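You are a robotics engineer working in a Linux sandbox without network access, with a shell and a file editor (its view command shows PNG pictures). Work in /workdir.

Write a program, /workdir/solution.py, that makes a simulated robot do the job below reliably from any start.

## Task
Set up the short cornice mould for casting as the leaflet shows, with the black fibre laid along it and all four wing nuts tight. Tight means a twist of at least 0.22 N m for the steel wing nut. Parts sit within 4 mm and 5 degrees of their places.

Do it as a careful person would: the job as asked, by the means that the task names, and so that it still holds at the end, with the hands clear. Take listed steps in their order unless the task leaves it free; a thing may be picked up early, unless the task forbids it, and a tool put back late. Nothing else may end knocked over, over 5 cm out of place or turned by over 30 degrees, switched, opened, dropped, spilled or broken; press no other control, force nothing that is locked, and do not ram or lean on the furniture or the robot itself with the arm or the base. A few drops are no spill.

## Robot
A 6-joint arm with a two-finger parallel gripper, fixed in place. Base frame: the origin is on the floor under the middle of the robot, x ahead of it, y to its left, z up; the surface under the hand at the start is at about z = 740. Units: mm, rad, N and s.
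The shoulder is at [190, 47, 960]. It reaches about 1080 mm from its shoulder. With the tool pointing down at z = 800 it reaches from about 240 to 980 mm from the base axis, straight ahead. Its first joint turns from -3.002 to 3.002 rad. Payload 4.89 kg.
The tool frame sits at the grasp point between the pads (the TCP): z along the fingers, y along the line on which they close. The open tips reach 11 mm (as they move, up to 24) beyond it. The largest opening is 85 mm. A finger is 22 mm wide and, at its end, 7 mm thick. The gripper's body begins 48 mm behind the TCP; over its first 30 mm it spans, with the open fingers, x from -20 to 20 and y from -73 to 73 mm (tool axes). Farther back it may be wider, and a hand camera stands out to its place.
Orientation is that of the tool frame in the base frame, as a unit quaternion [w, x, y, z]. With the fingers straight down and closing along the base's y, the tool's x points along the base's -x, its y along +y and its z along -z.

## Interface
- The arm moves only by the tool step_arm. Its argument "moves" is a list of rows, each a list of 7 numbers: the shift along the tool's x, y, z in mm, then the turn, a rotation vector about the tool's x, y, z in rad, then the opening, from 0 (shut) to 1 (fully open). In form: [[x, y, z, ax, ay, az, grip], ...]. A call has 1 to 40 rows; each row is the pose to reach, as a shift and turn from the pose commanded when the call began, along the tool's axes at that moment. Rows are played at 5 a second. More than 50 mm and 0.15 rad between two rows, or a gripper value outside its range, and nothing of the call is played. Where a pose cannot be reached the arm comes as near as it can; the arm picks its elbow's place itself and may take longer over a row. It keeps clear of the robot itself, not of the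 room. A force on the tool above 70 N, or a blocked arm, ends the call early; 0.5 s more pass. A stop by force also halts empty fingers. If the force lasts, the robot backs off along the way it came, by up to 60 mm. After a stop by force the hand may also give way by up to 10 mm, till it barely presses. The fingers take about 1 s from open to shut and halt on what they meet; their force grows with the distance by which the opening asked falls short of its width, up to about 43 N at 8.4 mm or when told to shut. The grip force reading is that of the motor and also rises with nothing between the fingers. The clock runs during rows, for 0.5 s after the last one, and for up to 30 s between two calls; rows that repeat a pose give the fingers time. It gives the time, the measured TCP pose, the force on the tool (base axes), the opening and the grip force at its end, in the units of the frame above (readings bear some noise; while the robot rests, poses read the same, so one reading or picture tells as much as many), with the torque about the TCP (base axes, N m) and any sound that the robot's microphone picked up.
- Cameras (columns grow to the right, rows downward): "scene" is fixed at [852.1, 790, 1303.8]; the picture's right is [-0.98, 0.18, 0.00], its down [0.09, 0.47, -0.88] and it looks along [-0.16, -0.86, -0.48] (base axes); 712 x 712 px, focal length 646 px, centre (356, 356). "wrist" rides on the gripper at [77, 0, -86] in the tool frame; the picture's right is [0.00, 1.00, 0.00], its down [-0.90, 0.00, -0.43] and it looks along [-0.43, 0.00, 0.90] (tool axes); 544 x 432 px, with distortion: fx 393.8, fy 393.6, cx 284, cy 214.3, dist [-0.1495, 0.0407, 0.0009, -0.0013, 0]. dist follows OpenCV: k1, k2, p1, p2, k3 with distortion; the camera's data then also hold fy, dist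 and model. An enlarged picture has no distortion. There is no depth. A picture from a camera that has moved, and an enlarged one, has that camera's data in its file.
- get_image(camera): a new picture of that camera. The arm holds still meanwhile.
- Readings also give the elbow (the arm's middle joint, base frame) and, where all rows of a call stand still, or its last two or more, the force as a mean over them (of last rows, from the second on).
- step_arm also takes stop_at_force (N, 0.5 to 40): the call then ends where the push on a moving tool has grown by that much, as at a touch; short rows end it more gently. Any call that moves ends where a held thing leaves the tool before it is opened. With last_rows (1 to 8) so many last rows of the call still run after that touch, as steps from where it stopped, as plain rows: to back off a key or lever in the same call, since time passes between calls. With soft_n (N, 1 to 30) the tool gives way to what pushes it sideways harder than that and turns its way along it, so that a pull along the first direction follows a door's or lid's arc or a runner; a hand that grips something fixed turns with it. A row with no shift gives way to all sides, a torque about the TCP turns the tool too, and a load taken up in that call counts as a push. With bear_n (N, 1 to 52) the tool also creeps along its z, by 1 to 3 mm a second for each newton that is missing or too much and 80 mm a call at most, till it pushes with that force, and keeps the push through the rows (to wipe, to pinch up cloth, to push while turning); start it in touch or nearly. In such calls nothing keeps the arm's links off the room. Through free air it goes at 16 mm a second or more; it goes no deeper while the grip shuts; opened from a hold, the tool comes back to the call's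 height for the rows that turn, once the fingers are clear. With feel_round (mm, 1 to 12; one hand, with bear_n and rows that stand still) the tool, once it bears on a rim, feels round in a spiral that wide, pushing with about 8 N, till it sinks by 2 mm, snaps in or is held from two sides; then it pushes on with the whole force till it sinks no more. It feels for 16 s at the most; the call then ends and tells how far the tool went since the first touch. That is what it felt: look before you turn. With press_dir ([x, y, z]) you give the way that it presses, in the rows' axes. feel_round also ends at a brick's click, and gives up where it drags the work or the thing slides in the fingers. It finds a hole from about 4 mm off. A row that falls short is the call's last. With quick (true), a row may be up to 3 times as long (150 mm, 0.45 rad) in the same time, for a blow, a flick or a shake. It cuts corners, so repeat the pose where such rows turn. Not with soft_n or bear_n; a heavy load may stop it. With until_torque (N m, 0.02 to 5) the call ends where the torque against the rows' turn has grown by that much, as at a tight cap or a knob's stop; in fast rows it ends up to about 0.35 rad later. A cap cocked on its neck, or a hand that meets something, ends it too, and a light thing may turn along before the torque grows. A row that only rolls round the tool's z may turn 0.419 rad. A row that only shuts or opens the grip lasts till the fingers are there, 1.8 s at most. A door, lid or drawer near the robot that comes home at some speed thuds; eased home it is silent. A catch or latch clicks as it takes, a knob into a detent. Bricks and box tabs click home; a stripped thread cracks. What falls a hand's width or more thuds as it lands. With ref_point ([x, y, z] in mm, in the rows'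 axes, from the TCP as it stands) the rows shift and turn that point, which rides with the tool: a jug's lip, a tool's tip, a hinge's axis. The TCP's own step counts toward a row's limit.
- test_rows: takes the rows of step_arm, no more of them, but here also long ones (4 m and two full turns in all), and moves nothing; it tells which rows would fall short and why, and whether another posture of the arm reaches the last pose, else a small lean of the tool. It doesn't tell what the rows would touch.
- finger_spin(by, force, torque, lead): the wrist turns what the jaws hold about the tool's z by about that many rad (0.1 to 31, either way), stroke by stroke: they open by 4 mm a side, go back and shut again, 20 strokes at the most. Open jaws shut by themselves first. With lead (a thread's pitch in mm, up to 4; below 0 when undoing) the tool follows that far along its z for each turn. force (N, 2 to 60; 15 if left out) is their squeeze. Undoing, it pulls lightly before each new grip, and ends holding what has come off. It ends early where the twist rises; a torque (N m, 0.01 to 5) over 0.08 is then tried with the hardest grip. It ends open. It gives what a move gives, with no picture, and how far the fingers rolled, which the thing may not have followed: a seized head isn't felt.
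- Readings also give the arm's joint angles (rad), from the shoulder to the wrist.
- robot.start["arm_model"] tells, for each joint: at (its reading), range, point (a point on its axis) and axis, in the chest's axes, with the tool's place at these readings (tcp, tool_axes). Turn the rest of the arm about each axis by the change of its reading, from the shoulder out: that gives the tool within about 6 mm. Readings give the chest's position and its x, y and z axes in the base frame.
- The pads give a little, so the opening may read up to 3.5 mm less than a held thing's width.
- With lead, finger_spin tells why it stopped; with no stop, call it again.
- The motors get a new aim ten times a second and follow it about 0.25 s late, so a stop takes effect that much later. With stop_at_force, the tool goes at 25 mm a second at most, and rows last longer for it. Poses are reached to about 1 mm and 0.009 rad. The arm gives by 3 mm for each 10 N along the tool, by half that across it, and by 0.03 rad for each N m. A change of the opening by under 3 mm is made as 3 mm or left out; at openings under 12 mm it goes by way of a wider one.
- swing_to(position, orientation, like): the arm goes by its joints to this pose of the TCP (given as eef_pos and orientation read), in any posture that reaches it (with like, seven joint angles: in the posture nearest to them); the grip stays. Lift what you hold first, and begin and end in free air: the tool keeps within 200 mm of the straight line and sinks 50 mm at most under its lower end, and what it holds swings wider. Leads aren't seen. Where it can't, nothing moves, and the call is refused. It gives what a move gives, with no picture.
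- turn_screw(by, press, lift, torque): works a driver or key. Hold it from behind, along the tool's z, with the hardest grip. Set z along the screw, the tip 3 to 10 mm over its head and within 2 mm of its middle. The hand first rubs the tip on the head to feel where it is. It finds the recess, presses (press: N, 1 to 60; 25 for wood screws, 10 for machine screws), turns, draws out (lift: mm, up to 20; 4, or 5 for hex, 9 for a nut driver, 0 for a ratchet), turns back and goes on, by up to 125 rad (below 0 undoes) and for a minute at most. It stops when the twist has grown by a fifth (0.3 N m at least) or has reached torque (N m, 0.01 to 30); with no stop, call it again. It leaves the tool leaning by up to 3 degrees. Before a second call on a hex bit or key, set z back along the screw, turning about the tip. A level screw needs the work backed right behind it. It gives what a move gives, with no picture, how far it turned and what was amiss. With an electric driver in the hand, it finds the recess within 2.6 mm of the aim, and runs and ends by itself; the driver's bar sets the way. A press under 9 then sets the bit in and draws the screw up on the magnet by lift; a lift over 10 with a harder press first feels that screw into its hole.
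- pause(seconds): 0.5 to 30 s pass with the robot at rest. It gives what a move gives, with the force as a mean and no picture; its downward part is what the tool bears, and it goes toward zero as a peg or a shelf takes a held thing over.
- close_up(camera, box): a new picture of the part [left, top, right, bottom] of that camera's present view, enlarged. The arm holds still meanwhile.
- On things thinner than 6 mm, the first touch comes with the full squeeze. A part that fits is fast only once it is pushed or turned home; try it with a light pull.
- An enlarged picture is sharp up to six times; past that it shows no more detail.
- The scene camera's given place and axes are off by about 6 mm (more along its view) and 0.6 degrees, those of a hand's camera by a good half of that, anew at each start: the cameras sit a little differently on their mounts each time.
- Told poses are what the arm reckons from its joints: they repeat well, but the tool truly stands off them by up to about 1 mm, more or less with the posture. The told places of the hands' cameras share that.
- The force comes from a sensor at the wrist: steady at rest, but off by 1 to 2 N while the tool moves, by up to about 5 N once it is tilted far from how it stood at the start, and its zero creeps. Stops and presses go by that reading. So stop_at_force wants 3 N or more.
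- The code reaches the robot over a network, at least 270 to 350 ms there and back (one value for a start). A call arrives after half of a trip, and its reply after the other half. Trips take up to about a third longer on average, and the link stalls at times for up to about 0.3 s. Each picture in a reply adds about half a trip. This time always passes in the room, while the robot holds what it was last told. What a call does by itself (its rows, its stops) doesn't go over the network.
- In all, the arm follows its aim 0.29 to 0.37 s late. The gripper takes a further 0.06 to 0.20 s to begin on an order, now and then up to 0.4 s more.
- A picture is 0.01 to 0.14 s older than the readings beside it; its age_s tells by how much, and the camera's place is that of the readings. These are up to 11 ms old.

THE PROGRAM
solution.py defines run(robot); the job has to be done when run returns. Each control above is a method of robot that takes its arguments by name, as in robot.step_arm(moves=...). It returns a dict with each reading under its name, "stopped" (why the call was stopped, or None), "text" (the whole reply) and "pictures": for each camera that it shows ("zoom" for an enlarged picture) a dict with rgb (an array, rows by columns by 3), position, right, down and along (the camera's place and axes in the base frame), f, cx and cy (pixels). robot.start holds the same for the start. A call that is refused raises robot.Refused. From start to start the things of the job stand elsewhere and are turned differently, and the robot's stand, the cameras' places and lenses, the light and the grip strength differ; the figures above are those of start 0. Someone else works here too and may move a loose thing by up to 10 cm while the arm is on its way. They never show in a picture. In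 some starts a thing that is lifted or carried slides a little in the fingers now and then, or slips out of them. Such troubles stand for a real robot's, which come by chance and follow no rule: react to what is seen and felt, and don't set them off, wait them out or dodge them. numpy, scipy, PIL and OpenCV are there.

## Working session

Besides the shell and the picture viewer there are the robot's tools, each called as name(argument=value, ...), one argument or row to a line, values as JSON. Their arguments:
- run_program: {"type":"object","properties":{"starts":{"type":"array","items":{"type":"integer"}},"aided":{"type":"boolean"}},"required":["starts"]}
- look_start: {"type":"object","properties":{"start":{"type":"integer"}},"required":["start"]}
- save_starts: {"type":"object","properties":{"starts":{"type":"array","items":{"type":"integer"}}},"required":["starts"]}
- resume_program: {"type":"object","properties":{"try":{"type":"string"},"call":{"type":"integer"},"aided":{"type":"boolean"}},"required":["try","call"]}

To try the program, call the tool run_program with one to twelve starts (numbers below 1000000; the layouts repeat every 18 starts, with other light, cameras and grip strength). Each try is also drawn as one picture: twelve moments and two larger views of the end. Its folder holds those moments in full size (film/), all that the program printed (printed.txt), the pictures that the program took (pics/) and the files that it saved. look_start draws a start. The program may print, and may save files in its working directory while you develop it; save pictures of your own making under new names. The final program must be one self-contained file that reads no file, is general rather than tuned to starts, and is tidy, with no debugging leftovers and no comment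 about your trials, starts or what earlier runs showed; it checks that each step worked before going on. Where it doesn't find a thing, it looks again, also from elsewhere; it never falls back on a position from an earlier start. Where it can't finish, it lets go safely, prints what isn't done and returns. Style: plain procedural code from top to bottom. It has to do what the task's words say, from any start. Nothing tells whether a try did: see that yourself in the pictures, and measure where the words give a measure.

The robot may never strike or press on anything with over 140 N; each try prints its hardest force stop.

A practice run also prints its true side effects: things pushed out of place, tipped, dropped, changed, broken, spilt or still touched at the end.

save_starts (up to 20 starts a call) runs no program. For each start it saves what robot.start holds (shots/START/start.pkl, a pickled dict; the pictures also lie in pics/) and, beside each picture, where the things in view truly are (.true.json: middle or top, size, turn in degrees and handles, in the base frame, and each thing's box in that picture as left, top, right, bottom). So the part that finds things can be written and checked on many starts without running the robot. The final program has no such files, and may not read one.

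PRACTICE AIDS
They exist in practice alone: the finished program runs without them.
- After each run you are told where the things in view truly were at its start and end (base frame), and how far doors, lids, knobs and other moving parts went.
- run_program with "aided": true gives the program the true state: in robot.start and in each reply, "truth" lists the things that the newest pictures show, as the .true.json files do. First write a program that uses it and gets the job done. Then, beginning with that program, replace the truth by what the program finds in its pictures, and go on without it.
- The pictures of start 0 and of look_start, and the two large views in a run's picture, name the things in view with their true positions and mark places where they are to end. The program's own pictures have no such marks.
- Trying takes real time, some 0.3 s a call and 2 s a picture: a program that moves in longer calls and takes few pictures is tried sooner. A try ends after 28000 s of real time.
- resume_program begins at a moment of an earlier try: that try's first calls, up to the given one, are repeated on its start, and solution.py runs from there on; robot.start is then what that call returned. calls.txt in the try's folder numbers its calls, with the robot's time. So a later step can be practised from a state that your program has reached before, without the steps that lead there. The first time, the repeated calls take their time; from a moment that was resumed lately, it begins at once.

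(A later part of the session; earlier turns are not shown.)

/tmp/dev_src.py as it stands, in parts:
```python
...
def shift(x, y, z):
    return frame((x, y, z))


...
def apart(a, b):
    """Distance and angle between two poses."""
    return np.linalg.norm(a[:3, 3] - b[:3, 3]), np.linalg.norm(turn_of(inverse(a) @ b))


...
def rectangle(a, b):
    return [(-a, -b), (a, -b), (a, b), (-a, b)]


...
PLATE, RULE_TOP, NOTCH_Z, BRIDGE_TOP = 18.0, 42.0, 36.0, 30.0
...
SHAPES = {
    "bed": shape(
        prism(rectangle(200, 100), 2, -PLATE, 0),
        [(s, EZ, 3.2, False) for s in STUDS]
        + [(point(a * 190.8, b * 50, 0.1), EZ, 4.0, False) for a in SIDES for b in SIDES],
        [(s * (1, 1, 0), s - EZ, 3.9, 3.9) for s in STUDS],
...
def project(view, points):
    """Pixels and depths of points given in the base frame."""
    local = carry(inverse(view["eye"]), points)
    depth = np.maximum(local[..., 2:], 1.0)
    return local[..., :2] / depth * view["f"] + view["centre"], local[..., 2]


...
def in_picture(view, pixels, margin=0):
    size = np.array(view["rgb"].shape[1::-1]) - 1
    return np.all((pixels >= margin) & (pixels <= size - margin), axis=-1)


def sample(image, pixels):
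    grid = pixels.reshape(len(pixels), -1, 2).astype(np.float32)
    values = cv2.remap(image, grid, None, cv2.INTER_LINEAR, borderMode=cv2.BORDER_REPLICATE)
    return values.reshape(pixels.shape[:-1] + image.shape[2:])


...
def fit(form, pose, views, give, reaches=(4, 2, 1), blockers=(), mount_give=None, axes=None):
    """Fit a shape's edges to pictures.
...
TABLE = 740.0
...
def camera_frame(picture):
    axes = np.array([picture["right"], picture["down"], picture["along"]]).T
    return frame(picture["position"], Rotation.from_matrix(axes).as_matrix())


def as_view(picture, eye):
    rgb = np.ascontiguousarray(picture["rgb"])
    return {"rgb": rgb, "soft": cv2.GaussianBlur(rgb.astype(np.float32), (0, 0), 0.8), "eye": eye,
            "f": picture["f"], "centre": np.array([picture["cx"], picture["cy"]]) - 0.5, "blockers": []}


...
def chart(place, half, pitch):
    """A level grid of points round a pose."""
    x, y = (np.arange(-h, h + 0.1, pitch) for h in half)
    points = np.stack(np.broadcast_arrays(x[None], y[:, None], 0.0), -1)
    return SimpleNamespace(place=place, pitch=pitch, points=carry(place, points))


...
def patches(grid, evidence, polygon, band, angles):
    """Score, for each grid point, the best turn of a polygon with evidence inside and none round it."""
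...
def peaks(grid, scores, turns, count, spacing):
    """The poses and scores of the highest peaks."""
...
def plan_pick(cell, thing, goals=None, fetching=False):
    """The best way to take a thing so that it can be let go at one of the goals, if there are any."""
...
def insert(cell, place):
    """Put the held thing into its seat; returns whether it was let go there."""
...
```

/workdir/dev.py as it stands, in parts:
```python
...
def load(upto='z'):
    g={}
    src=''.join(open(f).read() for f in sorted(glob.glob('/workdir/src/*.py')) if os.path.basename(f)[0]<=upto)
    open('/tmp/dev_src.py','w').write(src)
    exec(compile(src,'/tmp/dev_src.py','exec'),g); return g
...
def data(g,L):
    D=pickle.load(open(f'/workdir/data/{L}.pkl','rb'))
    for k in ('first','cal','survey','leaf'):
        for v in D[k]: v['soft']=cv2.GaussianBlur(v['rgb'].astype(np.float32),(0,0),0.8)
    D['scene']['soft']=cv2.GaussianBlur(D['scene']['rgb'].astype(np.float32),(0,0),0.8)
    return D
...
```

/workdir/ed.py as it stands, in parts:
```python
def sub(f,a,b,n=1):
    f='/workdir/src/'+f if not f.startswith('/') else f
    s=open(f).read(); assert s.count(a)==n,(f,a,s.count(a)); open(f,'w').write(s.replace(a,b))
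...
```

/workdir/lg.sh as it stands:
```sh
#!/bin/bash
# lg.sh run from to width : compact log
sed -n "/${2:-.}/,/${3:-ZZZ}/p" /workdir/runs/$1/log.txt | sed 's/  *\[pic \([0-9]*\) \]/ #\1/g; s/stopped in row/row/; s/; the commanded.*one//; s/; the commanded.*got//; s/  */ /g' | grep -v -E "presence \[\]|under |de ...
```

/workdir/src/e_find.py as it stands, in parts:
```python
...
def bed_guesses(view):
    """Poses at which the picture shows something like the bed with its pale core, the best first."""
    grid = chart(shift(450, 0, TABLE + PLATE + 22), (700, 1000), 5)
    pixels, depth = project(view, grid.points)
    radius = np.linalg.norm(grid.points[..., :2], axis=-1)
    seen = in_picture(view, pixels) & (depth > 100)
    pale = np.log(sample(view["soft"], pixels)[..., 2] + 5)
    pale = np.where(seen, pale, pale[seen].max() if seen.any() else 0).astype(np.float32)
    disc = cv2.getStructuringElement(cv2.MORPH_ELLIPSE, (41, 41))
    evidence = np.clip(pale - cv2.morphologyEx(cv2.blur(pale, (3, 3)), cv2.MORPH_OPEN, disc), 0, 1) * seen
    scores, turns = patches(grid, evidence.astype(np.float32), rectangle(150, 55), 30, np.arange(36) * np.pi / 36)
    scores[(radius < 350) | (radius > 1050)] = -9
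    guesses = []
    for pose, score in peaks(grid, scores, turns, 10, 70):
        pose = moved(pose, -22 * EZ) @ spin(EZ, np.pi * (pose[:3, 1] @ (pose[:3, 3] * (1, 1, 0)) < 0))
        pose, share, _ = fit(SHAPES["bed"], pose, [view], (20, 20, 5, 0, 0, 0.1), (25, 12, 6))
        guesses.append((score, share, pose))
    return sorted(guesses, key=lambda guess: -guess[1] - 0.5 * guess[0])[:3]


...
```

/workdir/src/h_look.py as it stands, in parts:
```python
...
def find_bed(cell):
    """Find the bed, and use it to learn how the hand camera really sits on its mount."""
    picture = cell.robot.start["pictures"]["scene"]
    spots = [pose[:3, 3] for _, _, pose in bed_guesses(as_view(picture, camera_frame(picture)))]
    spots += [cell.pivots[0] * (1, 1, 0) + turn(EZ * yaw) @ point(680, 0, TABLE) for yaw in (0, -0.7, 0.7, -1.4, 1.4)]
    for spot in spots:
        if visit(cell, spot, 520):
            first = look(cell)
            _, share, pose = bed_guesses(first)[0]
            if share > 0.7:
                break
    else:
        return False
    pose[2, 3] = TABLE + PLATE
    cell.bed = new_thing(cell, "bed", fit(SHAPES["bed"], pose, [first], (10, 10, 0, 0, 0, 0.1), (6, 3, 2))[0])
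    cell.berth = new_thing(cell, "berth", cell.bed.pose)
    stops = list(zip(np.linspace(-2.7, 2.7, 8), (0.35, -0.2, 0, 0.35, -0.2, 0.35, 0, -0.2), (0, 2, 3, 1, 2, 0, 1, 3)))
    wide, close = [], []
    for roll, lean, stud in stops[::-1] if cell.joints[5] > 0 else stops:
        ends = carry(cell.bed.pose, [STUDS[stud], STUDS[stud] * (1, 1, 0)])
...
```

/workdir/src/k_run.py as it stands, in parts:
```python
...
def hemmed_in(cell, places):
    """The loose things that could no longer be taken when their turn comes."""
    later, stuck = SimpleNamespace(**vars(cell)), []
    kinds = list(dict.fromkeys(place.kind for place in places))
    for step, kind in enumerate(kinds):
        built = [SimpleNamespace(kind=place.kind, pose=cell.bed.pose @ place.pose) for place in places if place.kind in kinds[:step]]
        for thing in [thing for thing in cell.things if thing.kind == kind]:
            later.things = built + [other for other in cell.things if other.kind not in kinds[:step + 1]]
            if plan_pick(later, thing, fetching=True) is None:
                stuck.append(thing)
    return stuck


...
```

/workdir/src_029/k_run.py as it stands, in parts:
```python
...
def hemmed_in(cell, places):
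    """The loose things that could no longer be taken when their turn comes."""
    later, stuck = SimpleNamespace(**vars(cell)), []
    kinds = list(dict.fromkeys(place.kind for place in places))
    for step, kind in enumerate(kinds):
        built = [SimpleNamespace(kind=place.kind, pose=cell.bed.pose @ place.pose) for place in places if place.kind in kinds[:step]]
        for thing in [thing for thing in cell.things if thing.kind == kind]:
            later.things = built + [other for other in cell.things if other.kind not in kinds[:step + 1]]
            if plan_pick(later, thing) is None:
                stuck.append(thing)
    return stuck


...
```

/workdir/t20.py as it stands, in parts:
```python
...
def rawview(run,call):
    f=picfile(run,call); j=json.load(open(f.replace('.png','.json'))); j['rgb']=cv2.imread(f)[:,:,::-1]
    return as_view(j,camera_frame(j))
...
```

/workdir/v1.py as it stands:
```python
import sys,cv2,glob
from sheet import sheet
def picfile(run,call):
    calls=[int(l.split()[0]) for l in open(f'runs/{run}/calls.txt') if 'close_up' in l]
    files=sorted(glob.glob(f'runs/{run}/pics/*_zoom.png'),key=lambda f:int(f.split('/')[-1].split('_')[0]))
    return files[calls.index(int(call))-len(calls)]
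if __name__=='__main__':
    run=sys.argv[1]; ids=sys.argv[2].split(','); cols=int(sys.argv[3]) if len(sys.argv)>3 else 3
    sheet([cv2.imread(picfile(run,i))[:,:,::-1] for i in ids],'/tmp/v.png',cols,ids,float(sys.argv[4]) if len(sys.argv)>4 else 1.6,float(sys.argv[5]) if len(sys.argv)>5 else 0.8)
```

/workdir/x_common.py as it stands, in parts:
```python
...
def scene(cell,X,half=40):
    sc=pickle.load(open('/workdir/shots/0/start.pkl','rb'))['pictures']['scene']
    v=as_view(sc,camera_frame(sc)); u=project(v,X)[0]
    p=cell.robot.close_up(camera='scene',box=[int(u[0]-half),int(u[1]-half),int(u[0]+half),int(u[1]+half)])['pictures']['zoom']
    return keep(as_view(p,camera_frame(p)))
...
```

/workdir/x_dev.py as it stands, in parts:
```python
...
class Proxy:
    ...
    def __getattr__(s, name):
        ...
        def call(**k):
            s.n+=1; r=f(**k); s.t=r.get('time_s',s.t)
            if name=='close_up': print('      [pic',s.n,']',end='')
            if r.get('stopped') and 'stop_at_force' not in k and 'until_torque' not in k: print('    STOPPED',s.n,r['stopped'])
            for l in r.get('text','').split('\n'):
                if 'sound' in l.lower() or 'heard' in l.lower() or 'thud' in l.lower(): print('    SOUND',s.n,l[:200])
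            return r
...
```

```bash
cd /workdir && cat > t21.py <<'E'
from t20 import *
cases=[]
for L in range(18):
    D=data(g,L); cases+= [(f'w{L}',D['first'][-1],D['bed']),(f's{L}',D['scene'],D['bed'])]
for r in sorted(glob.glob('runs/031*')+glob.glob('runs/029*')):
    s=int(r.split('start')[1]); bed=pickle.load(open(f'data/{s%18}.pkl','rb'))['bed']
    calls=[int(l.split()[0]) for l in open(r+'/calls.txt') if 'close_up' in l]
    cases.append((f'W{s}',rawview(r[5:],calls[0]),bed))
    if s==68: cases.append((f'W{s}b',rawview(r[5:],10),bed))
    f=sorted(glob.glob(r+'/pics/*scene.png'))
    if f:
        j=json.load(open(f[0].replace('.png','.json'))); j['rgb']=cv2.imread(f[0])[:,:,::-1]; cases.append((f'S{s}',as_view(j,camera_frame(j)),bed))
grid = chart(shift(450, 0, TABLE + PLATE + 22), (700, 1000), 5)
radius = np.linalg.norm(grid.points[..., :2], axis=-1)
disc = cv2.getStructuringElement(cv2.MORPH_ELLIPSE, (41, 41))
def ev(view,mode):
    pixels, depth = project(view, grid.points)
    seen = in_picture(view, pixels) & (depth > 100)
    b=sample(view["soft"], pixels)[..., 2]
    if mode==0: pale=np.log(b+5)
    if mode==1: pale=np.log(b+5)/2.5
    if mode==2: pale=b/np.percentile(b[seen],99)
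    if mode==3: pale=(b/np.percentile(b[seen],99))**2
    pale = np.where(seen, pale, pale[seen].max()).astype(np.float32)
    return (np.clip(pale - cv2.morphologyEx(cv2.blur(pale, (3, 3)), cv2.MORPH_OPEN, disc), 0, 1) * seen).astype(np.float32)
for name,view,bed in cases:
    out=[]
    for mode in range(4):
        scores, turns = patches(grid, ev(view,mode), rectangle(150, 55), 30, np.arange(36) * np.pi / 36)
        scores[(radius < 350) | (radius > 1050)] = -9
        P=peaks(grid,scores,turns,6,70); d=[np.linalg.norm((p-bed)[:2,3]) for p,s in P]; k=int(np.argmin(d))
        out.append(f'{k}/{d[k]:3.0f}/{P[k][1]/P[1 if k==0 else 0][1]:.1f}')
    print(name,*out,end=' | ')
E
python3 t21.py
```

```text
w0 0/  6/1.2 0/  6/1.1 0/  6/1.3 0/  6/1.3 | s0 0/  9/1.1 0/  9/1.1 0/  9/1.3 0/  9/1.3 | w1 0/ 38/1.0 0/  6/1.0 0/  6/1.2 0/  6/1.3 | s1 0/  5/1.1 5/  5/0.8 0/  5/1.5 0/  5/1.5 | w2 0/  5/1.0 2/  5/0.9 0/  5/1.3 0/  5/1.3 | s2 0/ 36/1.2 0/ 36/1.2 0/ 31/1.3 0/ 31/1.3 | w3 0/  4/1.1 1/  4/1.0 0/  4/1.2 0/  4/1.2 | s3 0/ 17/1.3 0/ 17/1.3 0/ 17/1.3 0/ 21/1.3 | w4 0/  5/1.0 1/  5/0.9 0/  5/1.3 0/  5/1.4 | s4 0/ 31/1.1 3/ 27/0.9 0/ 31/1.4 0/ 31/1.4 | w5 0/ 38/1.0 0/  5/1.1 0/  5/1.3 0/  5/1.3 | s5 0/ 16/1.2 0/ 16/1.2 0/ 16/1.4 0/ 16/1.4 | w6 0/ 35/1.0 1/  5/0.9 0/  5/1.2 0/  5/1.2 | s6 0/ 21/1.1 5/ 21/0.7 0/ 25/1.4 0/ 25/1.4 | w7 0/  1/1.2 1/  1/1.0 0/  1/1.2 0/  1/1.3 | s7 0/  5/1.0 4/573/0.9 0/  5/1.4 0/  5/1.4 | w8 0/  1/1.1 1/  1/1.0 0/  1/1.3 0/  1/1.3 | s8 0/  1/1.3 0/  1/1.2 0/  1/1.5 0/  1/1.4 | w9 0/  5/1.1 1/  5/1.0 0/  5/1.2 0/  5/1.2 | s9 0/  7/1.1 2/  7/0.9 0/  7/1.3 0/  7/1.3 | w10 0/  9/1.1 1/  9/1.0 0/  9/1.2 0/  9/1.2 | s10 3/ 29/0.9 4/365/0.8 0/ 29/1.3 0/ 29/1.3 | w11 0/  2/1.2 0/  2/1.1 0/  2/1.2 0/  2/1.3 | s11 3/ 47/0.9 1/337/0.9 2/ 23/0.6 2/ 23/0.7 |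 w12 0/  3/1.1 3/  3/0.9 0/  3/1.3 0/  3/1.4 | s12 0/ 36/1.2 0/ 36/1.3 0/ 36/1.3 0/ 36/1.4 | w13 0/  6/1.1 0/  6/1.1 0/  6/1.3 0/  6/1.3 | s13 3/ 24/0.9 3/ 24/0.9 0/ 24/1.4 0/ 24/1.4 | w14 0/  5/1.0 2/  5/0.8 0/  5/1.3 0/  5/1.3 | s14 0/ 14/1.2 0/ 14/1.1 0/ 14/1.3 0/ 14/1.3 | w15 0/  2/1.1 1/  2/1.0 0/  2/1.3 0/  2/1.3 | s15 4/ 41/0.8 3/ 36/0.8 2/ 36/0.8 2/ 36/0.8 | w16 0/ 16/1.1 2/  7/0.9 0/  7/1.2 0/  7/1.3 | s16 0/ 21/1.3 0/ 21/1.3 0/ 16/1.4 0/ 16/1.4 | w17 0/  4/1.0 1/  4/0.9 0/  4/1.3 0/  4/1.3 | s17 0/ 13/1.1 0/ 13/1.0 0/ 13/1.5 0/ 13/1.5 | W2 0/ 10/1.1 0/ 10/1.1 0/ 10/1.2 0/ 10/1.2 | S2 0/ 14/1.4 0/ 14/1.4 0/ 14/1.4 0/ 14/1.4 | W3 0/  5/1.2 0/  5/1.0 0/  5/1.3 0/  5/1.3 | S3 0/ 15/1.2 0/ 15/1.1 0/ 19/1.4 0/ 19/1.4 | W4 0/  0/1.0 0/  7/1.0 0/  0/1.3 0/  0/1.3 | S4 0/ 21/1.1 1/ 21/1.0 0/ 25/1.4 0/ 25/1.4 | W5 0/  3/1.2 0/  3/1.1 0/  3/1.3 0/  3/1.3 | S5 0/ 31/1.2 2/ 31/1.0 0/ 31/1.4 0/ 27/1.4 | W7 0/  5/1.1 0/  5/1.1 0/  5/1.3 0/  5/1.3 | S7 3/ 55/0.8 3/327/0.9 2/ 20/0.7 2/ 20/0.7 | W8 0/  5/1.1 1/  5/1.0 0/  5/1.3 0/  5/1.3 | S8 0/ 32/1.2 3/ 32/0.9 0/ 32/1.3 0/ 32/1.3 | W54 0/  7/1.1 0/  7/1.0 0/  7/1.2 0/  7/1.2 | S54 0/ 18/1.0 4/ 18/0.8 0/ 18/1.2 0/ 18/1.2 | W55 0/  6/1.1 0/  6/1.2 0/  6/1.2 0/  6/1.3 | S55 1/ 26/0.9 2/ 26/0.8 0/ 26/1.1 0/ 26/1.3 | W60 0/  5/1.2 0/  5/1.1 0/  5/1.2 0/  0/1.3 | S60 0/ 25/1.1 4/ 25/0.7 0/ 25/1.3 0/ 25/1.4 | W63 0/  9/1.1 1/  9/1.0 0/  9/1.2 0/  9/1.2 | S63 0/  5/1.1 1/  5/0.9 0/  5/1.3 0/  5/1.3 | W64 0/  5/1.2 0/  5/1.0 0/  5/1.3 0/  5/1.3 | S64 0/ 19/1.1 1/ 26/0.9 0/ 19/1.2 0/ 19/1.3 | W65 0/  7/1.2 0/  7/1.1 0/  7/1.2 0/  7/1.3 | S65 0/ 50/1.2 0/ 50/1.2 0/ 50/1.3 0/ 50/1.4 | W66 5/736/0.6 5/736/0.6 5/750/0.6 2/765/0.9 | S66 1/  7/0.9 2/  7/0.9 2/ 36/0.8 2/ 36/0.7 | W67 0/  6/1.2 0/  6/1.1 0/  6/1.3 0/  6/1.3 | S67 0/ 24/1.0 4/ 87/0.9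 0/ 31/1.1 0/ 31/1.2 | W68 2/ 47/0.9 1/  6/0.8 0/  6/1.3 0/  6/1.4 | W68b 3/ 51/0.9 0/  6/1.0 0/  6/1.3 0/  6/1.3 | S68 1/ 11/1.0 4/ 11/0.9 0/ 11/1.3 0/ 12/1.3 | W69 0/ 10/1.1 1/ 10/1.0 0/ 10/1.2 0/ 10/1.3 | S69 1/ 47/0.9 4/335/0.8 2/ 23/0.7 2/ 24/0.7 | W70 1/  4/1.0 4/  4/0.6 0/  4/1.2 0/  4/1.3 | S70 0/ 12/1.2 5/ 12/0.8 0/ 12/1.4 0/ 12/1.4 | W71 0/ 11/1.2 2/ 11/1.0 0/ 11/1.3 0/  4/1.3 | S71 2/  8/1.0 5/410/0.7 0/ 13/1.3 0/ 13/1.4 | 
```

```bash
cd /workdir && cat > /tmp/e.py <<'E'
import sys; sys.path.insert(0,'/workdir')
from ed import *
sub('e_find.py','''    pale = np.log(sample(view["soft"], pixels)[..., 2] + 5)
    pale = np.where(seen, pale, pale[seen].max() if seen.any() else 0).astype(np.float32)
''','''    blue = sample(view["soft"], pixels)[..., 2]
    pale = np.where(seen, blue / np.percentile(np.r_[blue[seen], 1], 99), 1.1).astype(np.float32) ** 2
''')
sub('e_find.py','''    for pose, score in peaks(grid, scores, turns, 10, 70):''','''    for pose, score in peaks(grid, scores, turns, 5, 70):''')
sub('e_find.py','''        pose, share, _ = fit(SHAPES["bed"], pose, [view], (20, 20, 5, 0, 0, 0.1), (25, 12, 6))
''','''        pose, share, _ = max((fit(SHAPES["bed"], pose, [view], (20, 20, 5, 0, 0, 0.1), reaches)
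                              for reaches in ((25, 12, 6), (12, 6, 6))), key=lambda option: option[1])
''')
sub('e_find.py','-guess[1] - 0.5 * guess[0]','-guess[1] - guess[0]')
sub('h_look.py','''            if share > 0.7:
                break
    else:''','''            if share > 0.76:
                break
    else:''')
sub('k_run.py','plan_pick(later, thing, fetching=True) is None','plan_pick(later, thing) is None')
E
python3 /tmp/e.py; ./lg.sh 031_start54 "== right_fibre" ZZZ 200 | tail -n +10 | head -12;  ./lg.sh 031_start55 "== near_left_wing" ZZZ 170 | head -70
```

```text
 #658 #660 #662 suspect [-382.8 161.6 13.4] 0.87
 #664 #666 #668 recognise wad [(0.59, 0.34), (0.62, 0.38), (0.99, 0.66), (0.61, 0.4), (0.66, 0.41), (1.16, 0.73)]
 seen 0.73 [-383.9 165.4 -14.5] up [0.08, 0.04, 1.0] yaw -93
 fetch wad False
 fetch wad False
FAILED right fibre wad
Not done: right fibre wad, far lath, near lath, left bridge, right bridge, far left pin, near left pin, far right pin, near right pin
== near_left_wing_nut call 317 t=629 cpu=27
 pick nut cost 4.3 at [ 469.7 -136.1 -11.2] open 61 lean 0.0 G [ 0. 18.1 25.1] [-0. -0.8 -0.6]
 #320 refit nut 1.0 [0.6 0.3 1. ] [ -0.1 -12.4 0.1]
 down True [ 0.7 0.1 -0.3] [ 0.2 -0.6 0. ]
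 shut 0.0 14.2 [0.6 0.1 1.5]
 retire None
 look again nut
 #330 #332 #334 suspect [ 846. -131.5 -3. ] 0.89
 #336 #338 #340 recognise nut [(0.21, 0.03), (0.21, 0.03), (0.24, 0.06), (0.24, 0.06), (0.2, 0.02), (0.2, 0.03), (0.2, 0.03), (0.2, 0.01)]
 seen 0.06 [ 853.1 -134.8 -5.1] up [-0.05, 0.27, 0.96] yaw -14
 suspect [ 804.9 -117.2 24.8] 0.88
 #342 #344 #346 recognise nut [(0.2, 0.02), (0.19, 0.01), (0.23, 0.05), (0.2, 0.03), (0.2, 0.04), (0.19, 0.02), (0.2, 0.04), (0.19, 0.03)]
 seen 0.05 [ 841.2 -133.1 36.3] up [0.94, -0.08, 0.32] yaw -7
 suspect [ 472.1 -135.7 -3. ] 0.82
 #348 #350 #352 recognise nut [(1.31, 0.92), (1.31, 0.92), (1.31, 0.92), (0.65, 0.35), (0.93, 0.59), (1.31, 0.92), (0.57, 0.25), (0.64, 0.34)]
 seen 0.92 [ 471.3 -138.9 -6.7] up [0.0, 0.86, -0.51] yaw -141
 fetch nut True
 pick nut cost 7.6 at [ 471.3 -138.9 -6.7] open 61 lean 0.0 G [ 0.1 20.9 9.1] [-0. -1. -0.2]
 #355 refit nut 0.93 [-0. 0.6 0.8] [ 0.2 2.9 -1.7]
 down True [ 0.7 -0.4 0.1] [-0.2 -0.7 -0.3]
 shut 40.9 23.8 [-0.2 -0.6 -0.1]
 #362 in hand nut 0.97 [ 0.1 1.3 -0.1] [12.4 -1.3 0.5] w 40.9
 in hand nut 0.97 [0.1 0.5 0.3] [15.3 -1.4 0.6] w 40.9
 #365 in hand nut 0.98 [0.1 0.4 0.3] [17.2 -1.3 0.5] w 40.9
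 #367 in hand nut 0.95 [ 0.1 -0.1 0.1] [ 1.2 -1.2 0.3] w 40.9
 #369 in hand nut 0.96 [ 0. -0. 0.] [-1. -0.8 0.1] w 40.9
 lower 0.3 [-3.7 -3.8 -6.3] [-0.7 2. -0.1] [-0.2 -0.1 -0.2] False
 look again nut
 #375 #377 #379 suspect [528.9 -78.7 -5.3] 0.95
 #381 #383 #385 recognise nut [(1.36, 0.94), (1.36, 0.94), (1.36, 0.94), (0.93, 0.57), (0.58, 0.28), (0.62, 0.32), (0.59, 0.29), (0.57, 0.29)]
 seen 0.94 [530. -77.5 -6.8] up [0.0, -0.86, -0.5] yaw 130
 fetch nut True
 pick nut cost 2.1 at [530. -77.5 -6.8] open 61 lean 0.0 G [ 0. -16.6 5.4] [-0. 0.9 0.5]
 #388 refit nut 0.99 [ 0.4 -0.1 -0.2] [ 0.2 -2. -1.2]
 down True [-0.6 0.5 -0.1] [0.4 0.4 0.4]
 shut 40.9 23.3 [0.4 0.5 0.6]
 #393 in hand nut 1.0 [ 0.1 -0.6 -0.4] [24.1 0.5 -0. ] w 40.9
 in hand nut 1.0 [ 0.1 -0.2 -0.5] [24.6 0.4 -0. ] w 40.9
 #396 in hand nut 1.0 [ 0.1 -0.1 -0.5] [27.4 0.7 -0. ] w 40.9
 #398 in hand nut 1.0 [ 0. 0.2 -0.2] [-17.4 -0.6 -0.1] w 40.9
 #400 in hand nut 0.99 [ 0. -0. -0.] [-9.1 -0.4 -0. ] w 40.9
 lower 0.3 [ 3.4 2.6 -7.2] [ 0.4 -0.3 0.1] [0. 0. 0.] True
 look again nut
 #406 #408 #410 suspect [529. -81.1 -4.1] 0.96
 #412 #414 #416 recognise nut [(1.35, 0.93), (0.68, 0.33), (1.34, 0.93), (0.6, 0.3), (0.61, 0.27), (0.59, 0.26), (0.57, 0.27)]
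 seen 0.93 [529.4 -78.5 -6.8] up [0.0, 0.86, -0.51] yaw -49
 fetch nut True
 pick nut cost 2.1 at [529.4 -78.5 -6.8] open 61 lean 0.0 G [ 0. 16.6 5.4] [-0. -0.9 0.5]
 #419 refit nut 0.99 [-0.1 0.1 -0.3] [-0.2 1.1 -0.6]
 down True [ 0.3 0.4 -0.1] [ 1.2 -0.1 0.3]
 shut 40.9 23.6 [ 0.7 -0. 1.4]
 #426 in hand nut 1.0 [-0.1 0.6 -0.1] [-19. -0.7 -0. ] w 40.9
 in hand nut 1.0 [-0.1 0.1 -0.2] [-17.3 -0.8 -0. ] w 40.9
 #429 in hand nut 1.0 [-0.1 0.1 -0.2] [-25. -0.7 -0.1] w 40.9
 #431 in hand nut 1.0 [-0. -0.2 -0.2] [20.2 0.3 -0.1] w 40.9
 #433 in hand nut 0.98 [ 0. 0. -0.] [10.1 -0. -0.1] w 40.9
 lower 0.3 [-3.3 -2.8 -7. ] [-0.1 -0.3 1.8] [0.1 0. 0. ] False
 look again nut
 #439 #441 #443 suspect [528.7 -79.7 -4.9] 0.95
 #445 #447 #449 recognise nut [(1.35, 0.94), (0.66, 0.36), (0.65, 0.33), (0.59, 0.3), (0.63, 0.31), (0.61, 0.32), (0.66, 0.36), (0.61, 0.3)]
 seen 0.94 [529.1 -78.2 -6.7] up [0.0, 0.86, -0.51] yaw -48
 fetch nut True
 pick nut cost 2.1 at [529.1 -78.2 -6.7] open 61 lean 0.0 G [ 0. 16.6 5.3] [-0. -0.9 0.5]
 #452 refit nut 1.0 [ 0. 0.2 -0.1] [-0.2 1.4 -0.8]
 down True [0.3 0.4 0.1] [ 0.4 0. -0.1]
 shut 40.9 23.7 [0.5 0.1 0.1]
 #459 in hand nut 1.0 [-0.1 0.6 -0.3] [-21.3 -0.4 0. ] w 40.9
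 in hand nut 1.0 [-0.1 0.2 -0.4] [-20.6 -0.4 0. ] w 40.9
 #462 in hand nut 1.0 [-0.1 0.1 -0.4] [-25.7 -0.5 0. ] w 40.9
 #464 in hand nut 0.99 [-0. -0.1 -0.1] [16.2 0.1 -0. ] w 40.9
```

```bash
cd /workdir && grep -n -E "lower|STOPPED|route short|^==" runs/031_start55/log.txt | sed 's/  */ /g' | cut -c1-190 | head -30; cat > t22.py <<'E'
from t13 import *
for r in sorted(glob.glob('runs/031*')):
    out=[]
    for f in sorted(glob.glob(r+'/state*.pkl')):
        cell,places,n=pickle.load(open(f,'rb')); d,a=apart(cell.aim,cell.tool); out.append(f'{d:.1f}/{1000*a:.0f}')
    print(r[9:],*out)
E
python3 t22.py
```

```text
29:== far_side_rule call 46 t=69 cpu=24
40: lower 4.0 [ 0.1 -0.4 3.8] [-0.3 0.4 -2.7] [-0.1 -0. 0. ] False
43:== near_side_rule call 64 t=126 cpu=25
54: lower 4.0 [-0.5 0.2 4.1] [-0.6 0.6 -2.7] [-0.1 -0.1 0. ] False
57:== far_left_wing_nut call 82 t=163 cpu=25
69: lower 0.3 [ 0.8 -0.1 0.4] [-0.9 3.2 -0.4] [-0.2 -0.1 -0.4] False
82: lower -4 [0.1 0.1 0.6] [-0.2 0.7 0.8] [-0.1 -0.1 0. ] True
106:== far_right_wing_nut call 204 t=405 cpu=26
118: lower 0.3 [-2.3 -0.9 1. ] [-1.2 3.2 -0.7] [-0.2 -0.1 -0.4] False
131: lower -4 [-0.4 -0. 1. ] [0.2 0.7 0.5] [-0. -0. 0.] True
156:== near_left_wing_nut call 317 t=629 cpu=27
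185: lower 0.3 [-3.7 -3.8 -6.3] [-0.7 2. -0.1] [-0.2 -0.1 -0.2] False
202: lower 0.3 [ 3.4 2.6 -7.2] [ 0.4 -0.3 0.1] [0. 0. 0.] True
219: lower 0.3 [-3.3 -2.8 -7. ] [-0.1 -0.3 1.8] [0.1 0. 0. ] False
236: lower 0.3 [-3.6 -3. -7.2] [ 0.1 -0.2 0. ] [0. 0. 0.] True
253: lower 0.3 [-3.4 -2.9 -7.1] [ 0.5 -0.1 0.1] [0. 0.1 0. ] True
270: lower 0.3 [ 3.1 2.9 -7.2] [ 0.5 -0.4 -0.1] [0.1 0. 0. ] True
287: lower 0.3 [ 3. 2.9 -7.6] [ 0.9 -0.9 0. ] [0.1 0.1 0. ] True
304: lower 0.3 [-2.7 -3.6 -7.1] [ 0.3 -0.8 0.6] [0.1 0.1 0. ] False
321: lower 0.3 [-2.6 -3.2 -7. ] [ 0.2 -0.2 -0.2] [0. 0. 0.] False
start54 1.0/3 0.9/3 1.6/7 0.6/6 0.5/7 0.4/10 0.2/9 0.4/5 1.3/7 0.5/7 1.5/8
start55 0.5/9 0.6/1 0.3/6 0.4/15 0.4/17
start60 0.7/3 0.7/4 0.5/7 0.6/3 0.2/9 0.8/10 0.4/10 4.8/15 1.8/16 3.2/15 2.0/10 0.2/6 0.7/2 0.5/6 0.7/2 0.7/5 0.5/5 0.8/4 0.8/9 0.6/7
start63 0.8/2 0.5/2 0.8/2
start64 0.6/3 1.0/3 0.4/2 0.2/9 0.6/7 0.4/8 0.5/12 3.2/12 1.7/14 2.8/17 1.3/17 0.9/16 2.2/20 2.0/12 2.6/18 1.4/11 1.8/16 2.1/12 1.3/13
start65 0.8/5 0.5/3 0.8/4 0.4/5 0.4/3 0.2/10 0.5/5 1.2/7 1.1/7 0.5/8 0.3/6 2.4/4 2.6/5 3.2/5 2.9/5 2.4/11 2.5/9 3.2/7 2.7/10
start66 0.8/5 0.7/2 0.5/3 0.2/6 0.2/6 0.4/9 0.5/5 3.0/7 0.6/9 2.2/9 1.4/7 1.1/8 2.1/8 1.3/10 2.7/7 0.4/5 0.6/4 0.8/3 0.8/2
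start67 0.7/7 0.7/3 1.2/5
start68
start69 0.9/5 0.9/4 1.6/0
start70 0.6/5 0.8/5 0.6/5 0.3/18
start71 0.5/4 0.9/3 4.4/27 0.2/9 0.5/14 0.9/11 0.8/12 3.4/9 0.8/14 2.3/8 2.0/5 1.4/6 1.8/5 3.0/7 2.5/10 2.0/11 2.6/8 2.3/9 1.5/8
```

```bash
cd /workdir && ./lg.sh 031_start63 "== far_left_wing" ZZZ 150 | grep -v -E "in hand nut (1.0|0.9)" | head -48; echo ------; ./lg.sh 031_start70 "== far_right_wing" ZZZ 150 | grep -v -E "in hand nut (1.0|0.9)" | head -30
```

```text
== far_left_wing_nut call 85 t=170 cpu=26
 #87 #89 #91 #93 #95 #97 pick nut cost 1.7 at [ 429.7 -126.5 -11. ] open 61 lean 0.0 G [-0. 16.3 15.1] [ 0. -1. -0.]
 #100 refit nut 0.96 [ 0.5 0.4 -0.3] [-0. 2.4 -0. ]
 down True [-0.3 -0.1 0.6] [-0.2 -0.2 0.1]
 shut 40.8 32.9 [-0.1 -0.2 0.1]
 lower 0.3 [-0.1 0.5 -0.2] [ 2.9 -0.5 -2.4] [ 0.3 -0.1 0.4] False
 pick nut cost 1.8 at [ 0.1 -75.5 42. ] open 53 lean 0.0 G [ 0. 0. 29.5] [ 0. 0. -1.]
 #118 refit nut 0.96 [-0.3 1. 0.4] [0. 0. 9.]
 down True [ 0.3 -0.1 -0.6] [0.2 0.4 0.5]
 shut 40.8 33.5 [0.2 0.3 0.6]
 nut over [-0.5 0.3 5.3] j6 -2.793
 lower -4 [0.6 0.1 1.2] [-0.1 -1. 0.5] [-0.1 0. -0. ] True
 pressed 1.2478603555557584 [-0.2 -4. 2. ]
 turned [ 0.3 -0. -0.9] [-1.4 -4.2 1.5] [-0.1 0.2 0. ]
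 pull -0.9468823638020467 [-0.5 -3.6 -2.4]
 pull -0.9456705863414072 [ 1.1 -2.9 -4.5]
 wings 3.2 j6 -1.91 tips 10.3 [-0.6 -1.1 -0.1] [-0.1 0. 0. ]
 stroke 4.71 z 4.0 twist 0.05 [-1.3 3. -0.3] False
 wings 3.2 j6 -0.34 tips 10.5 [-0.9 0.3 -0.1] [-0. 0.1 0. ]
 stroke 3.14 z 3.3 twist 0.04 [ 0.8 -2.4 0.4] False
 wings 3.2 j6 -0.34 tips 10.0 [-0.6 0.2 -0.2] [ 0. 0. -0.]
 stroke 3.14 z 2.7 twist 0.05 [-1.9 -5.4 0. ] False
 wings 3.2 j6 -0.36 tips 10.5 [-1.3 0.7 -0.1] [-0. 0.1 -0. ]
 stroke 3.15 z 2.1 twist 0.04 [-4.7 -4.4 0. ] False
 wings 3.2 j6 -0.34 tips 10.7 [-0.3 0. -0.3] [ 0.1 0. -0. ]
 stroke 3.14 z 1.5 twist 0.03 [-2.4 -8.4 2.2] False
 wings 3.2 j6 -0.35 tips 9.7 [-0.9 0.7 0.1] [-0. 0.1 -0. ]
 stroke 3.15 z 0.8 twist 0.03 [-1.6 -3. 0. ] False
 wings 3.2 j6 -0.34 tips 10.9 [-1.6 1.1 0.1] [-0. 0.1 -0. ]
 stroke 3.13 z 0.2 twist 0.16 [-4.9 -3.2 0.2] False
 wings 3.5 j6 -0.34 tips 10.4 [ 0.3 -0.1 0.2] [0.2 0.1 0.1]
 stroke 0.17 z 0.2 twist -0.29 [0.6 0.7 0.2] True
 wings 3.5 j6 -0.15 tips 10.5 [-0.2 0.5 -0.1] [ 0.1 -0.1 0.2]
 tighten 0.22 -0.01 3.5
 tighten 0.25 0.09 3.5
 tighten 0.25 0.17 4.0
 tighten 0.25 0.25 4.0
 tighten 0.19 0.33 4.5
 tighten 0.17 0.44 4.5
 STOPPED 212 row 2: the held thing left the tool
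 tighten -0.03 0.56 0.0
 stroke 0.72 z 0.0 twist -0.03 [-1.1 -1.2 0.7] True
 wings 10.8 j6 -2.62 tips 10.0 [0.1 0. 0.1] [ 0. -0.1 0.7]
 wings 10.0 j6 -2.62 tips 10.1 [-0.1 0.2 0.1] [-0. -0. 0.7]
 wings 10.0 j6 -2.62 tips 10.6 [0.1 0.2 0.1] [-0.1 -0. 0.7]
 wings 9.5 j6 -2.62 tips 10.9 [ 0. 0.3 -0. ] [-0.2 0.1 0.7]
 #232 see nut 0.95 [ 0.5 -1.1 -1.1] [ 0. 0. 289.5]
 wings 3.2 j6 0.27 tips 10.0 [ 0.5 -0.3 0.2] [ 0. -0. -0.]
------
== far_right_wing_nut call 204 t=389 cpu=24
 pick nut cost 1.7 at [504.8 -38. -10.9] open 61 lean 0.0 G [ 0. 16.3 15.1] [-0. -1. -0.]
 #207 refit nut 0.98 [0.3 0.3 0.3] [ 0. -20.7 -0.1]
 down True [-0.4 0.6 -0.4] [-0.3 0.1 -0.3]
 shut 40.7 31.2 [-0.3 -0.1 -0.1]
 lower 0.3 [-2.5 -1.5 1.1] [ 1. -1.3 -1.3] [ 0.1 -0.1 0.2] False
 pick nut cost 2.2 at [ 2.5 -73.1 42. ] open 61 lean 0.0 G [ 0. 0. 29.5] [ 0. 0. -1.]
 #226 presence [('nut', 0.57)]
 #227 refit nut 0.98 [-0.3 -1.4 0.4] [-0.1 -0.1 19.1]
 down True [-0.7 -0.2 -0.3] [ 0.2 0.4 -0.1]
 shut 40.7 31.0 [ 0.2 0.5 -0. ]
 nut over [ 0.2 -0.1 5.5] j6 -2.803
 lower -4 [ 1. -0.4 1.2] [-2.4 -2.3 0.6] [-0. -0. -0.] True
 pressed 1.1833207277084057 [-2.9 -2.3 3.2]
 turned [ 0.5 -0.1 -0.5] [-1.3 -2.1 1.2] [-0.1 0.1 0. ]
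 pull -0.517698818467693 [-0.7 -2.2 -0.9]
 pull -0.5177057098507021 [-0.3 -2.3 -3.1]
 wings 3.2 j6 -1.9 tips 10.1 [-2.5 0.1 -0.1] [-0.1 0.1 -0. ]
 stroke 4.71 z 4.0 twist 0.03 [-5.1 0.9 -0.5] False
 wings 3.2 j6 -0.33 tips 9.9 [-0.3 0.8 -0.5] [-0. -0. -0.]
 stroke 3.13 z 3.3 twist 0.03 [-8.4 -0.4 -0.6] False
 wings 3.2 j6 -0.35 tips 9.9 [-0.7 1. -0.5] [ 0. -0. 0.]
 stroke 3.15 z 2.7 twist 0.04 [-4.2 0.2 -0.3] False
 wings 3.2 j6 -0.33 tips 10.0 [-0.8 1.8 -0.6] [ 0. -0.1 -0. ]
 stroke 3.14 z 2.1 twist 0.02 [-8.3 -0.1 0.1] False
 wings 3.2 j6 -0.34 tips 10.5 [-0.4 1.5 -0.7] [ 0.1 0. -0. ]
 stroke 3.15 z 1.5 twist 0.06 [-4.6 0. -0.7] False
 wings 3.2 j6 -0.33 tips 10.4 [-0.3 1.8 -0.6] [ 0. -0. -0.]
 stroke 3.14 z 0.8 twist 0.03 [-8.2 -0.4 -0.7] False
 wings 3.2 j6 -0.34 tips 10.2 [-0.5 1.6 -0.9] [ 0. -0. 0.]
```

```bash
cd /workdir && ./lg.sh 031_start70 "== far_right_wing" ZZZ 110 | grep -v -E "in hand nut (1.0|0.9)" | tail -n +31 | head -48; grep -h -A12 "stroke.*True" runs/031_start6[04]/log.txt | grep -E "tighten|True" | sed 's/  */ /g' | cut -c1-50 | tr '\n' ';' | cut -c1-2000
```

```text
 stroke 3.14 z 0.2 twist 0.12 [-7.1 1.6 0.4] False
 wings 3.2 j6 -0.34 tips 10.5 [-0.5 1.7 -0.7] [0. 0.2 0.1]
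 stroke 0.19 z 0.2 twist -0.26 [-1.1 0.6 -0.8] True
 wings 3.2 j6 -0.15 tips 10.5 [-0.4 0.3 -0.9] [-0. 0.1 -0.1]
 tighten 0.18 -0.01 3.6
 tighten 0.25 0.1 3.6
 tighten 0.24 0.18 4.0
 tighten 0.19 0.26 4.0
 tighten 0.13 0.39 4.0
 stroke 0.54 z 0.1 twist 0.13 [ 3.9 10.9 0.6] True
 wings 8.6 j6 0.36 tips 10.4 [-0.2 0. -0.9] [-0.1 -0.1 0.7]
 wings 3.6 j6 0.38 tips 11.9 [ 1.6 1.3 -0.5] [ 0.1 -0.1 0.1]
 stroke 0.53 z 0.7 twist -0.01 [-1.3 0.3 0.4] True
 wings 19.1 j6 -2.26 tips 11.1 [-0.1 0.1 -0.5] [-0. -0. 0.8]
 wings 18.4 j6 -2.25 tips 11.4 [-0.4 -0.1 -0.9] [ 0. -0. 0.8]
 wings 17.6 j6 -2.26 tips 11.5 [-0.3 -0.1 -0.9] [-0. -0. 0.8]
 wings 0.0 j6 -2.23 tips 12.5 [-0.7 0.2 1. ] [-0. -0. 0.]
 #348 see nut 0.72 [-0.2 -0.1 0.1] [ -0. 0. 523.8]
 wings 3.6 j6 0.38 tips 10.0 [-0.5 -0. -0.6] [-0. -0.1 0. ]
 stroke 0.09 z 1.5 twist 0.04 [0.5 1.2 0.2] True
 wings 3.6 j6 -2.67 tips 10.7 [ 1.3 1.4 -0.8] [ 0.1 -0.1 0.1]
 stroke 0.56 z 1.4 twist 0.0 [-2. 0.6 0.3] True
 wings 21.2 j6 -2.13 tips 10.6 [-0.8 -0.7 -0.9] [-0.1 0. 0.9]
 wings 20.5 j6 -2.13 tips 10.9 [-0.1 -0.1 -1. ] [-0. -0. 0.9]
 wings 19.4 j6 -2.14 tips 11.1 [-0.4 -0.1 -0.8] [-0. -0.1 0.8]
 wings 0.0 j6 -2.11 tips 11.5 [-0.5 -0.2 0. ] [ 0.1 -0. 0. ]
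 #382 see nut 0.7 [ 0.2 -0.6 -0.7] [ 0. -0. 476.6]
 wings 3.6 j6 -2.58 tips 11.0 [ 3.1 1.1 -0.2] [ 0. -0.1 0.1]
 stroke 0.86 z 1.2 twist -0.01 [-0.3 -0.1 -1. ] True
 STOPPED 392 row 2: the held thing left the tool
 wings 0.0 j6 -1.72 tips 9.8 [-2.2 0. 2.2] [-0. 0. 0.]
 wings 0.0 j6 -1.72 tips 11.1 [-0.6 0.1 3.8] [-0. -0. 0.]
 wings 0.0 j6 -1.72 tips 12.5 [-0.8 0.4 7.4] [-0.1 -0.2 0. ]
 wings 0.0 j6 -1.72 tips 13.9 [-1.1 -0.7 11.3] [-0.2 -0.1 -0. ]
 #406 see nut 0.87 [-0.5 -1.1 3.4] [ 0. 0. 1041.2]
FAILED far right wing nut
Not done: far right wing nut, near left wing nut, near right wing nut, left end stop, right end stop, left fib
 stroke 3.12 z 0.2 twist 0.06 [-0.2 -0.7 1.3] True; tighten 0.24 -0.21 3.7; tighten 0.21 -0.12 3.7; tighten 0.19 -0.02 4.1; tighten 0.21 0.08 4.1; tighten 0.15 0.19 4.1; tighten 0.17 0.31 4.1; tighten -0.08 0.44 0.0; stroke 0.79 z 0.1 twist -0.08 [-2. -3.2 2.3] True; stroke 0.01 z 0.2 twist 0.06 [0.6 0.4 1.2] True; tighten 0.47 0.1 5.2; stroke 0.08 z 0.2 twist 0.47 [-0.3 -0.7 2.1] True; down True [ 0.6 0.1 -0.3] [ 0.4 -0.1 1.1]; stroke 0.18 z 0.2 twist -0.28 [0.8 0.8 0.4] True; tighten 0.38 -0.02 3.7; stroke 0.12 z 0.1 twist 0.38 [ 0.6 -0.4 0.5] True; down True [-0.5 -0.3 0.6] [ 0.5 -0.3 0.8]; stroke 3.11 z 0.2 twist -0.03 [0.7 0. 0.8] True; tighten 0.3 -0.23 3.7; tighten 0.38 -0.19 3.7; stroke 0.18 z 0.2 twist 0.38 [0.8 0. 0.6] True; down True [ 0.7 0.1 -0.7] [0.4 0. 1.4]; stroke 0.22 z 0.2 twist -0.28 [0.8 0.4 1.1] True; tighten 0.42 -0.01 4.1; stroke 0.12 z 0.1 twist 0.42 [ 1. -0.6 1.1] True; down True [-0.6 0.5 0.3] [ 0.6 -0.2 1.5]; stroke 0.72 z 0.1 twist -0.22 [1.5 0.3 0. ] True; tighten 0.38 0.52 3.6; stroke 0.14 z 0.0 twist 0.38 [-0.7 -2. 1.4] True; down True [0.6 0.5 0.2] [ 0.3 -0.8 0.4]; stroke 0.19 z 0.2 twist -0.24 [-1.6 -1.9 1. ]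 Tru; tighten 0.4 -0.02 3.6; stroke 0.12 z 0.1 twist 0.4 [ 0.7 -1.2 0.6] True; down True [-0.7 -0.2 0.4] [ 0.3 -0.1 0.5]; stroke 3.13 z 0.2 twist -0.05 [ 0.8 -1. 0.4] True; tighten 0.31 -0.24 3.6; tighten 0.4 -0.2 3.6; stroke 0.17 z 0.2 twist 0.4 [ 0.9 -1.1 -0.6] True; down True [ 0.5 0. -0.2] [-0.4 -0.6 0. ]; stroke 0.14 z 0.2 twist -0.21 [ 0.6 -0.8 1.3] Tru; tighten 0.4 -0.02 3.6; stroke 0.18 z 0.2 twist 0.4 [-0.9 -0.5 1.1] True; down True [-0.4 -0.2 -1.1] [-0.1 -0.7 0.5];
```

```bash
cd /workdir && grep -il fork x*.py runs/*/printed.txt; for f in $(grep -il fork runs/*/printed.txt); do echo $f; head -40 $f | cut -c1-130; done | head -70
```

```text
(no output)
```

```bash
cd /workdir && ls runs | tr '\n' ' '; for f in x5.py x6.py x7.py x8.py x9.py x10.py; do echo "--- $f"; head -c 900 $f; done | cut -c1-200
```

```text
002_start13 004_start0 005_start0 006_start0 007_start0 008_start0 009_start0 010_start0 011_start0 012_start0 013_start0 014_start0 015_start0 016_start0 017_start0 018_start0 019_start0 020_start0 021_start0 021_start11 022_start19 022_start20 022_start21 022_start22 022_start23 022_start24 022_start25 022_start26 022_start27 023_start28 023_start29 023_start30 023_start31 023_start32 023_start33 023_start34 023_start35 023_start36 024_start6 025_start0 025_start2 026_start0 026_start2 027_start2 028_start2 028_start3 029_start2 029_start3 029_start4 029_start5 029_start7 029_start8 030_start3 030_start4 030_start6 031_start54 031_start55 031_start60 031_start63 031_start64 031_start65 031_start66 031_start67 031_start68 031_start69 031_start70 031_start71 --- x5.py
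def run(robot):
    cell=boot(robot)
    rule=frame([578,-10,740],turn(EZ*np.radians(46+180)))
    G=shift(0,0,RULE_TOP-32+tip(30))@spin(EZ,np.pi)@DOWN     # tool in the rule's frame
    go(cell,moved(rule@G,[0,0,150]),44)
    v=keep(look(cell)); rule,sh,_=fit(SHAPES['rule'],rule,[v],[2,2,.5,0,0,.02],(2,1)); print(rule[:3,3],sh)
    go(cell,moved(rule@G,[0,0,50])); trim(cell,moved(rule@G,[0,0,50]))
    go(cell,rule@G,stop_at_force=8); say(cell,'down',rule)
    jaws(cell,0); say(cell,'shut',rule)
    def inhand(G):
        v=keep(look(cell))
        p,sh,_=fit(SHAPES['rule'],cell.tool@inverse(G),[v],[6,1,6,.02,.03,.02],(6,4,2,1,.5)); G2=inverse(p)@cell.tool
        print('in hand',(G@inverse(G2))[:3,3],turn_of(G@inverse(G2))*1000,sh); return G2
    G=inhand(G)
    go(cell,moved(cell.aim,[0,0,90]),step=20); say(cell,'up',rule); G=inhand(G)
    goal=BED@shift(1.0,-STUD_Y+1.0,0)
    go(cell,--- x6.py
def run(robot):
    cell=boot(robot)
    nut=frame([350.6,-328.3,747.6],turn(EZ*np.radians(60.4)))@spin(EX,np.pi/2)
    G=frame([0,-7.5+1+tip(41),14.5],np.array([EZ,-EX,-EY]).T)
    travel(cell,moved(nut@G,[0,0,150]),52); go(cell,moved(nut@G,[0,0,40])); trim(cell,moved(nut@G,[0,0,40]))
    v=keep(look(cell,nut[:3,3],25)); nut,sh,_=fit(SHAPES['nut'],nut,[v],[2,.3,2,0,.05,0],(2,1,.5)); print(nut[:3,3],sh)
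    go(cell,nut@G,stop_at_force=6); say(cell,'down',nut)
    jaws(cell,0); say(cell,'shut',nut)
    def nuthand(G):
        p=cell.tool@inverse(G); v=keep(look(cell,carry(p,[0,0,9]),25))
        p,sh,_=fit(SHAPES['nut'],p,[v],[1,3,3,.2,.1,.1],(3,2,1,.5)); G2=inverse(p)@cell.tool
        print('in hand',(G@inverse(G2))[:3,3],turn_of(G@inverse(G2))*1000,sh); return G2
    go(cell,moved(cell.aim,[0,0,150]),step=20); G=nuthand(G)
    best=None
    for s in (0,np.pi):
      for l in (28,-28):
--- x7.py
def run(robot):
    cell=boot(robot); cell.opening=0
    goal=BED@shift(STUD_X,-STUD_Y,STUD_TOP)@spin(EZ,-0.4)
    G=inverse(moved(goal,[0,0,3.55]))@cell.tool
    def nuthand(G):
        p=cell.tool@inverse(G); v=keep(look(cell,carry(p,[0,0,9]),25))
        p,sh,_=fit(SHAPES['nut'],p,[v],[1,3,3,.2,.1,.1],(3,2,1,.5)); G2=inverse(p)@cell.tool
        print('   in hand',(G@inverse(G2))[:3,3],turn_of(G@inverse(G2))*1000,sh,'nut',(inverse(goal)@p)[:3,3],1000*(inverse(goal)@p)[:2,2]); return G2
    rep(cell,'start',goal)
    go(cell,moved(cell.aim,[0,0,-8]),step=1.5,stop_at_force=3); rep(cell,'touch',goal); G=nuthand(G)
    play(cell,[moved(cell.aim,[0,0,-1])]*3); rep(cell,'press',goal)
    def about(a,dz): 
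        c=goal[:3,3]; return frame(c+[0,0,dz])@spin(EZ,-a)@frame(-c)
    for k in range(6):
        a=cell.aim
        play(cell,[about(t,-1.25*t/2/np.pi)@a for t in (0.29,0.58,0.87,0.87,0--- x8.py
def run(robot):
    cell=boot(robot); cell.opening=0
    goal=BED@shift(STUD_X,-STUD_Y,STUD_TOP)@spin(EZ,-0.4)
    yaw=heading(cell.tool[:3,0])
    def T(c,z,yaw): return frame([c[0],c[1],z],turn(EZ*(yaw-np.pi)))@DOWN
    c=goal[:3,3].copy(); z=cell.tool[2,3]
    def roll(a,b,za,zb,step=0.4):
        n=int(np.ceil(abs(b-a)/step)); return [T(c,za+(zb-za)*k/n,a+(b-a)*k/n) for k in range(1,n+1)]
    for k in range(11):
        play(cell,[T(c,z,yaw)]*2,50)
        play(cell,roll(yaw,yaw+np.pi,z,z)); 
        if k in (0,1,8):
            p=frame([c[0],c[1],z-30.1],turn(EZ*(yaw+np.pi/2)))
            v=keep(look(cell,carry(p,[0,0,9]),25)); p,sh,_=fit(SHAPES['nut'],p,[v],[2,2,.2,0,0,.1],(2,1,.5)); print('  nut',(inverse(goal)@p)[:3,3],sh,'in tool',(inverse(cell.tool)@p)[:3,3])
        play(cell,[cell.aim]*2,0); rep(cell,'shut',goal)
        slow=k>=6
        ok=play(cell,roll(yaw+np.pi,yaw,z,z---- x9.py
def run(robot):
    cell=boot(robot); cell.opening=52
    goal=BED@shift(STUD_X,-STUD_Y,STUD_TOP)@spin(EZ,-0.4)
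    p=BED@shift(STUD_X,-STUD_Y,RULE_TOP)@spin(EZ,np.radians(96-45.1))
    def see(p):
        v=keep(look(cell,carry(p,[0,0,9]),25)); p,sh,_=fit(SHAPES['nut'],p,[v],[2,2,.2,0,0,.3],(4,2,1,.5)); print('  nut',(inverse(goal)@p)[:3,3],sh,'yaw',np.degrees(heading(p[:3,0]))%180); return p
    p=see(p)
    yaw=heading(cell.tool[:3,0])
    def T(c,z,yaw): return frame([c[0],c[1],z],turn(EZ*(yaw-np.pi)))@DOWN
    c=p[:3,3].copy(); z=p[2,3]+10.8+tip(3)
    y=heading(p[:3,0]); y=yaw+1.57+wrap(y-yaw-1.57,np.pi)
    go(cell,T(c,z+12,y),16); trim(cell,T(c,z+12,y)); go(cell,moved(cell.aim,[0,0,-12])); play(cell,[cell.aim]*2,0); rep(cell,'shut',goal)
    for k in range(14):
        play(cell,[cell.aim@spin(EZ,0.035)]*2)
        M=[cell.moment]+[robot.pause(seconds=0.5)['moment'] for i in rang--- x10.py
def run(robot):
    cell=boot(robot); cell.opening=0
    goal=BED@shift(STUD_X,-STUD_Y,STUD_TOP)@spin(EZ,-0.4)
    yaw=heading(cell.tool[:3,0])
    def T(c,z,yaw): return frame([c[0],c[1],z],turn(EZ*(yaw-np.pi)))@DOWN
    c=goal[:3,3].copy(); z=cell.tool[2,3]
    def roll(a,b,za,zb,step=0.4):
        n=int(np.ceil(abs(b-a)/step)); return [T(c,za+(zb-za)*k/n,a+(b-a)*k/n) for k in range(1,n+1)]
    play(cell,[T(c,z,yaw)]*2,50)
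    z=goal[2,3]+4+tip(17)
    y0=yaw+3*np.pi/2
    play(cell,[T(c,z+18,yaw)]+roll(yaw,y0,z+18,z+18)); jaws(cell,17)
    y1=y0-np.pi-0.9
    for k in range(11):
        play(cell,[T(c,z,y0)]*2,stop_at_force=8); rep(cell,'down',goal)
        ok=play(cell,roll(y0,y0-np.pi-0.58,z,z,0.3),until_torque=0.15); rep(cell,'turn%d'%k,goal)
        if not ok: extra({'text':cell.text}); break
        play(cell,[T(c,z,y0-np.pi-0.29),T(c,z,y0-np.pi),T(c,z+18,y0-np.pi)]+roll(y0-np.pi
```

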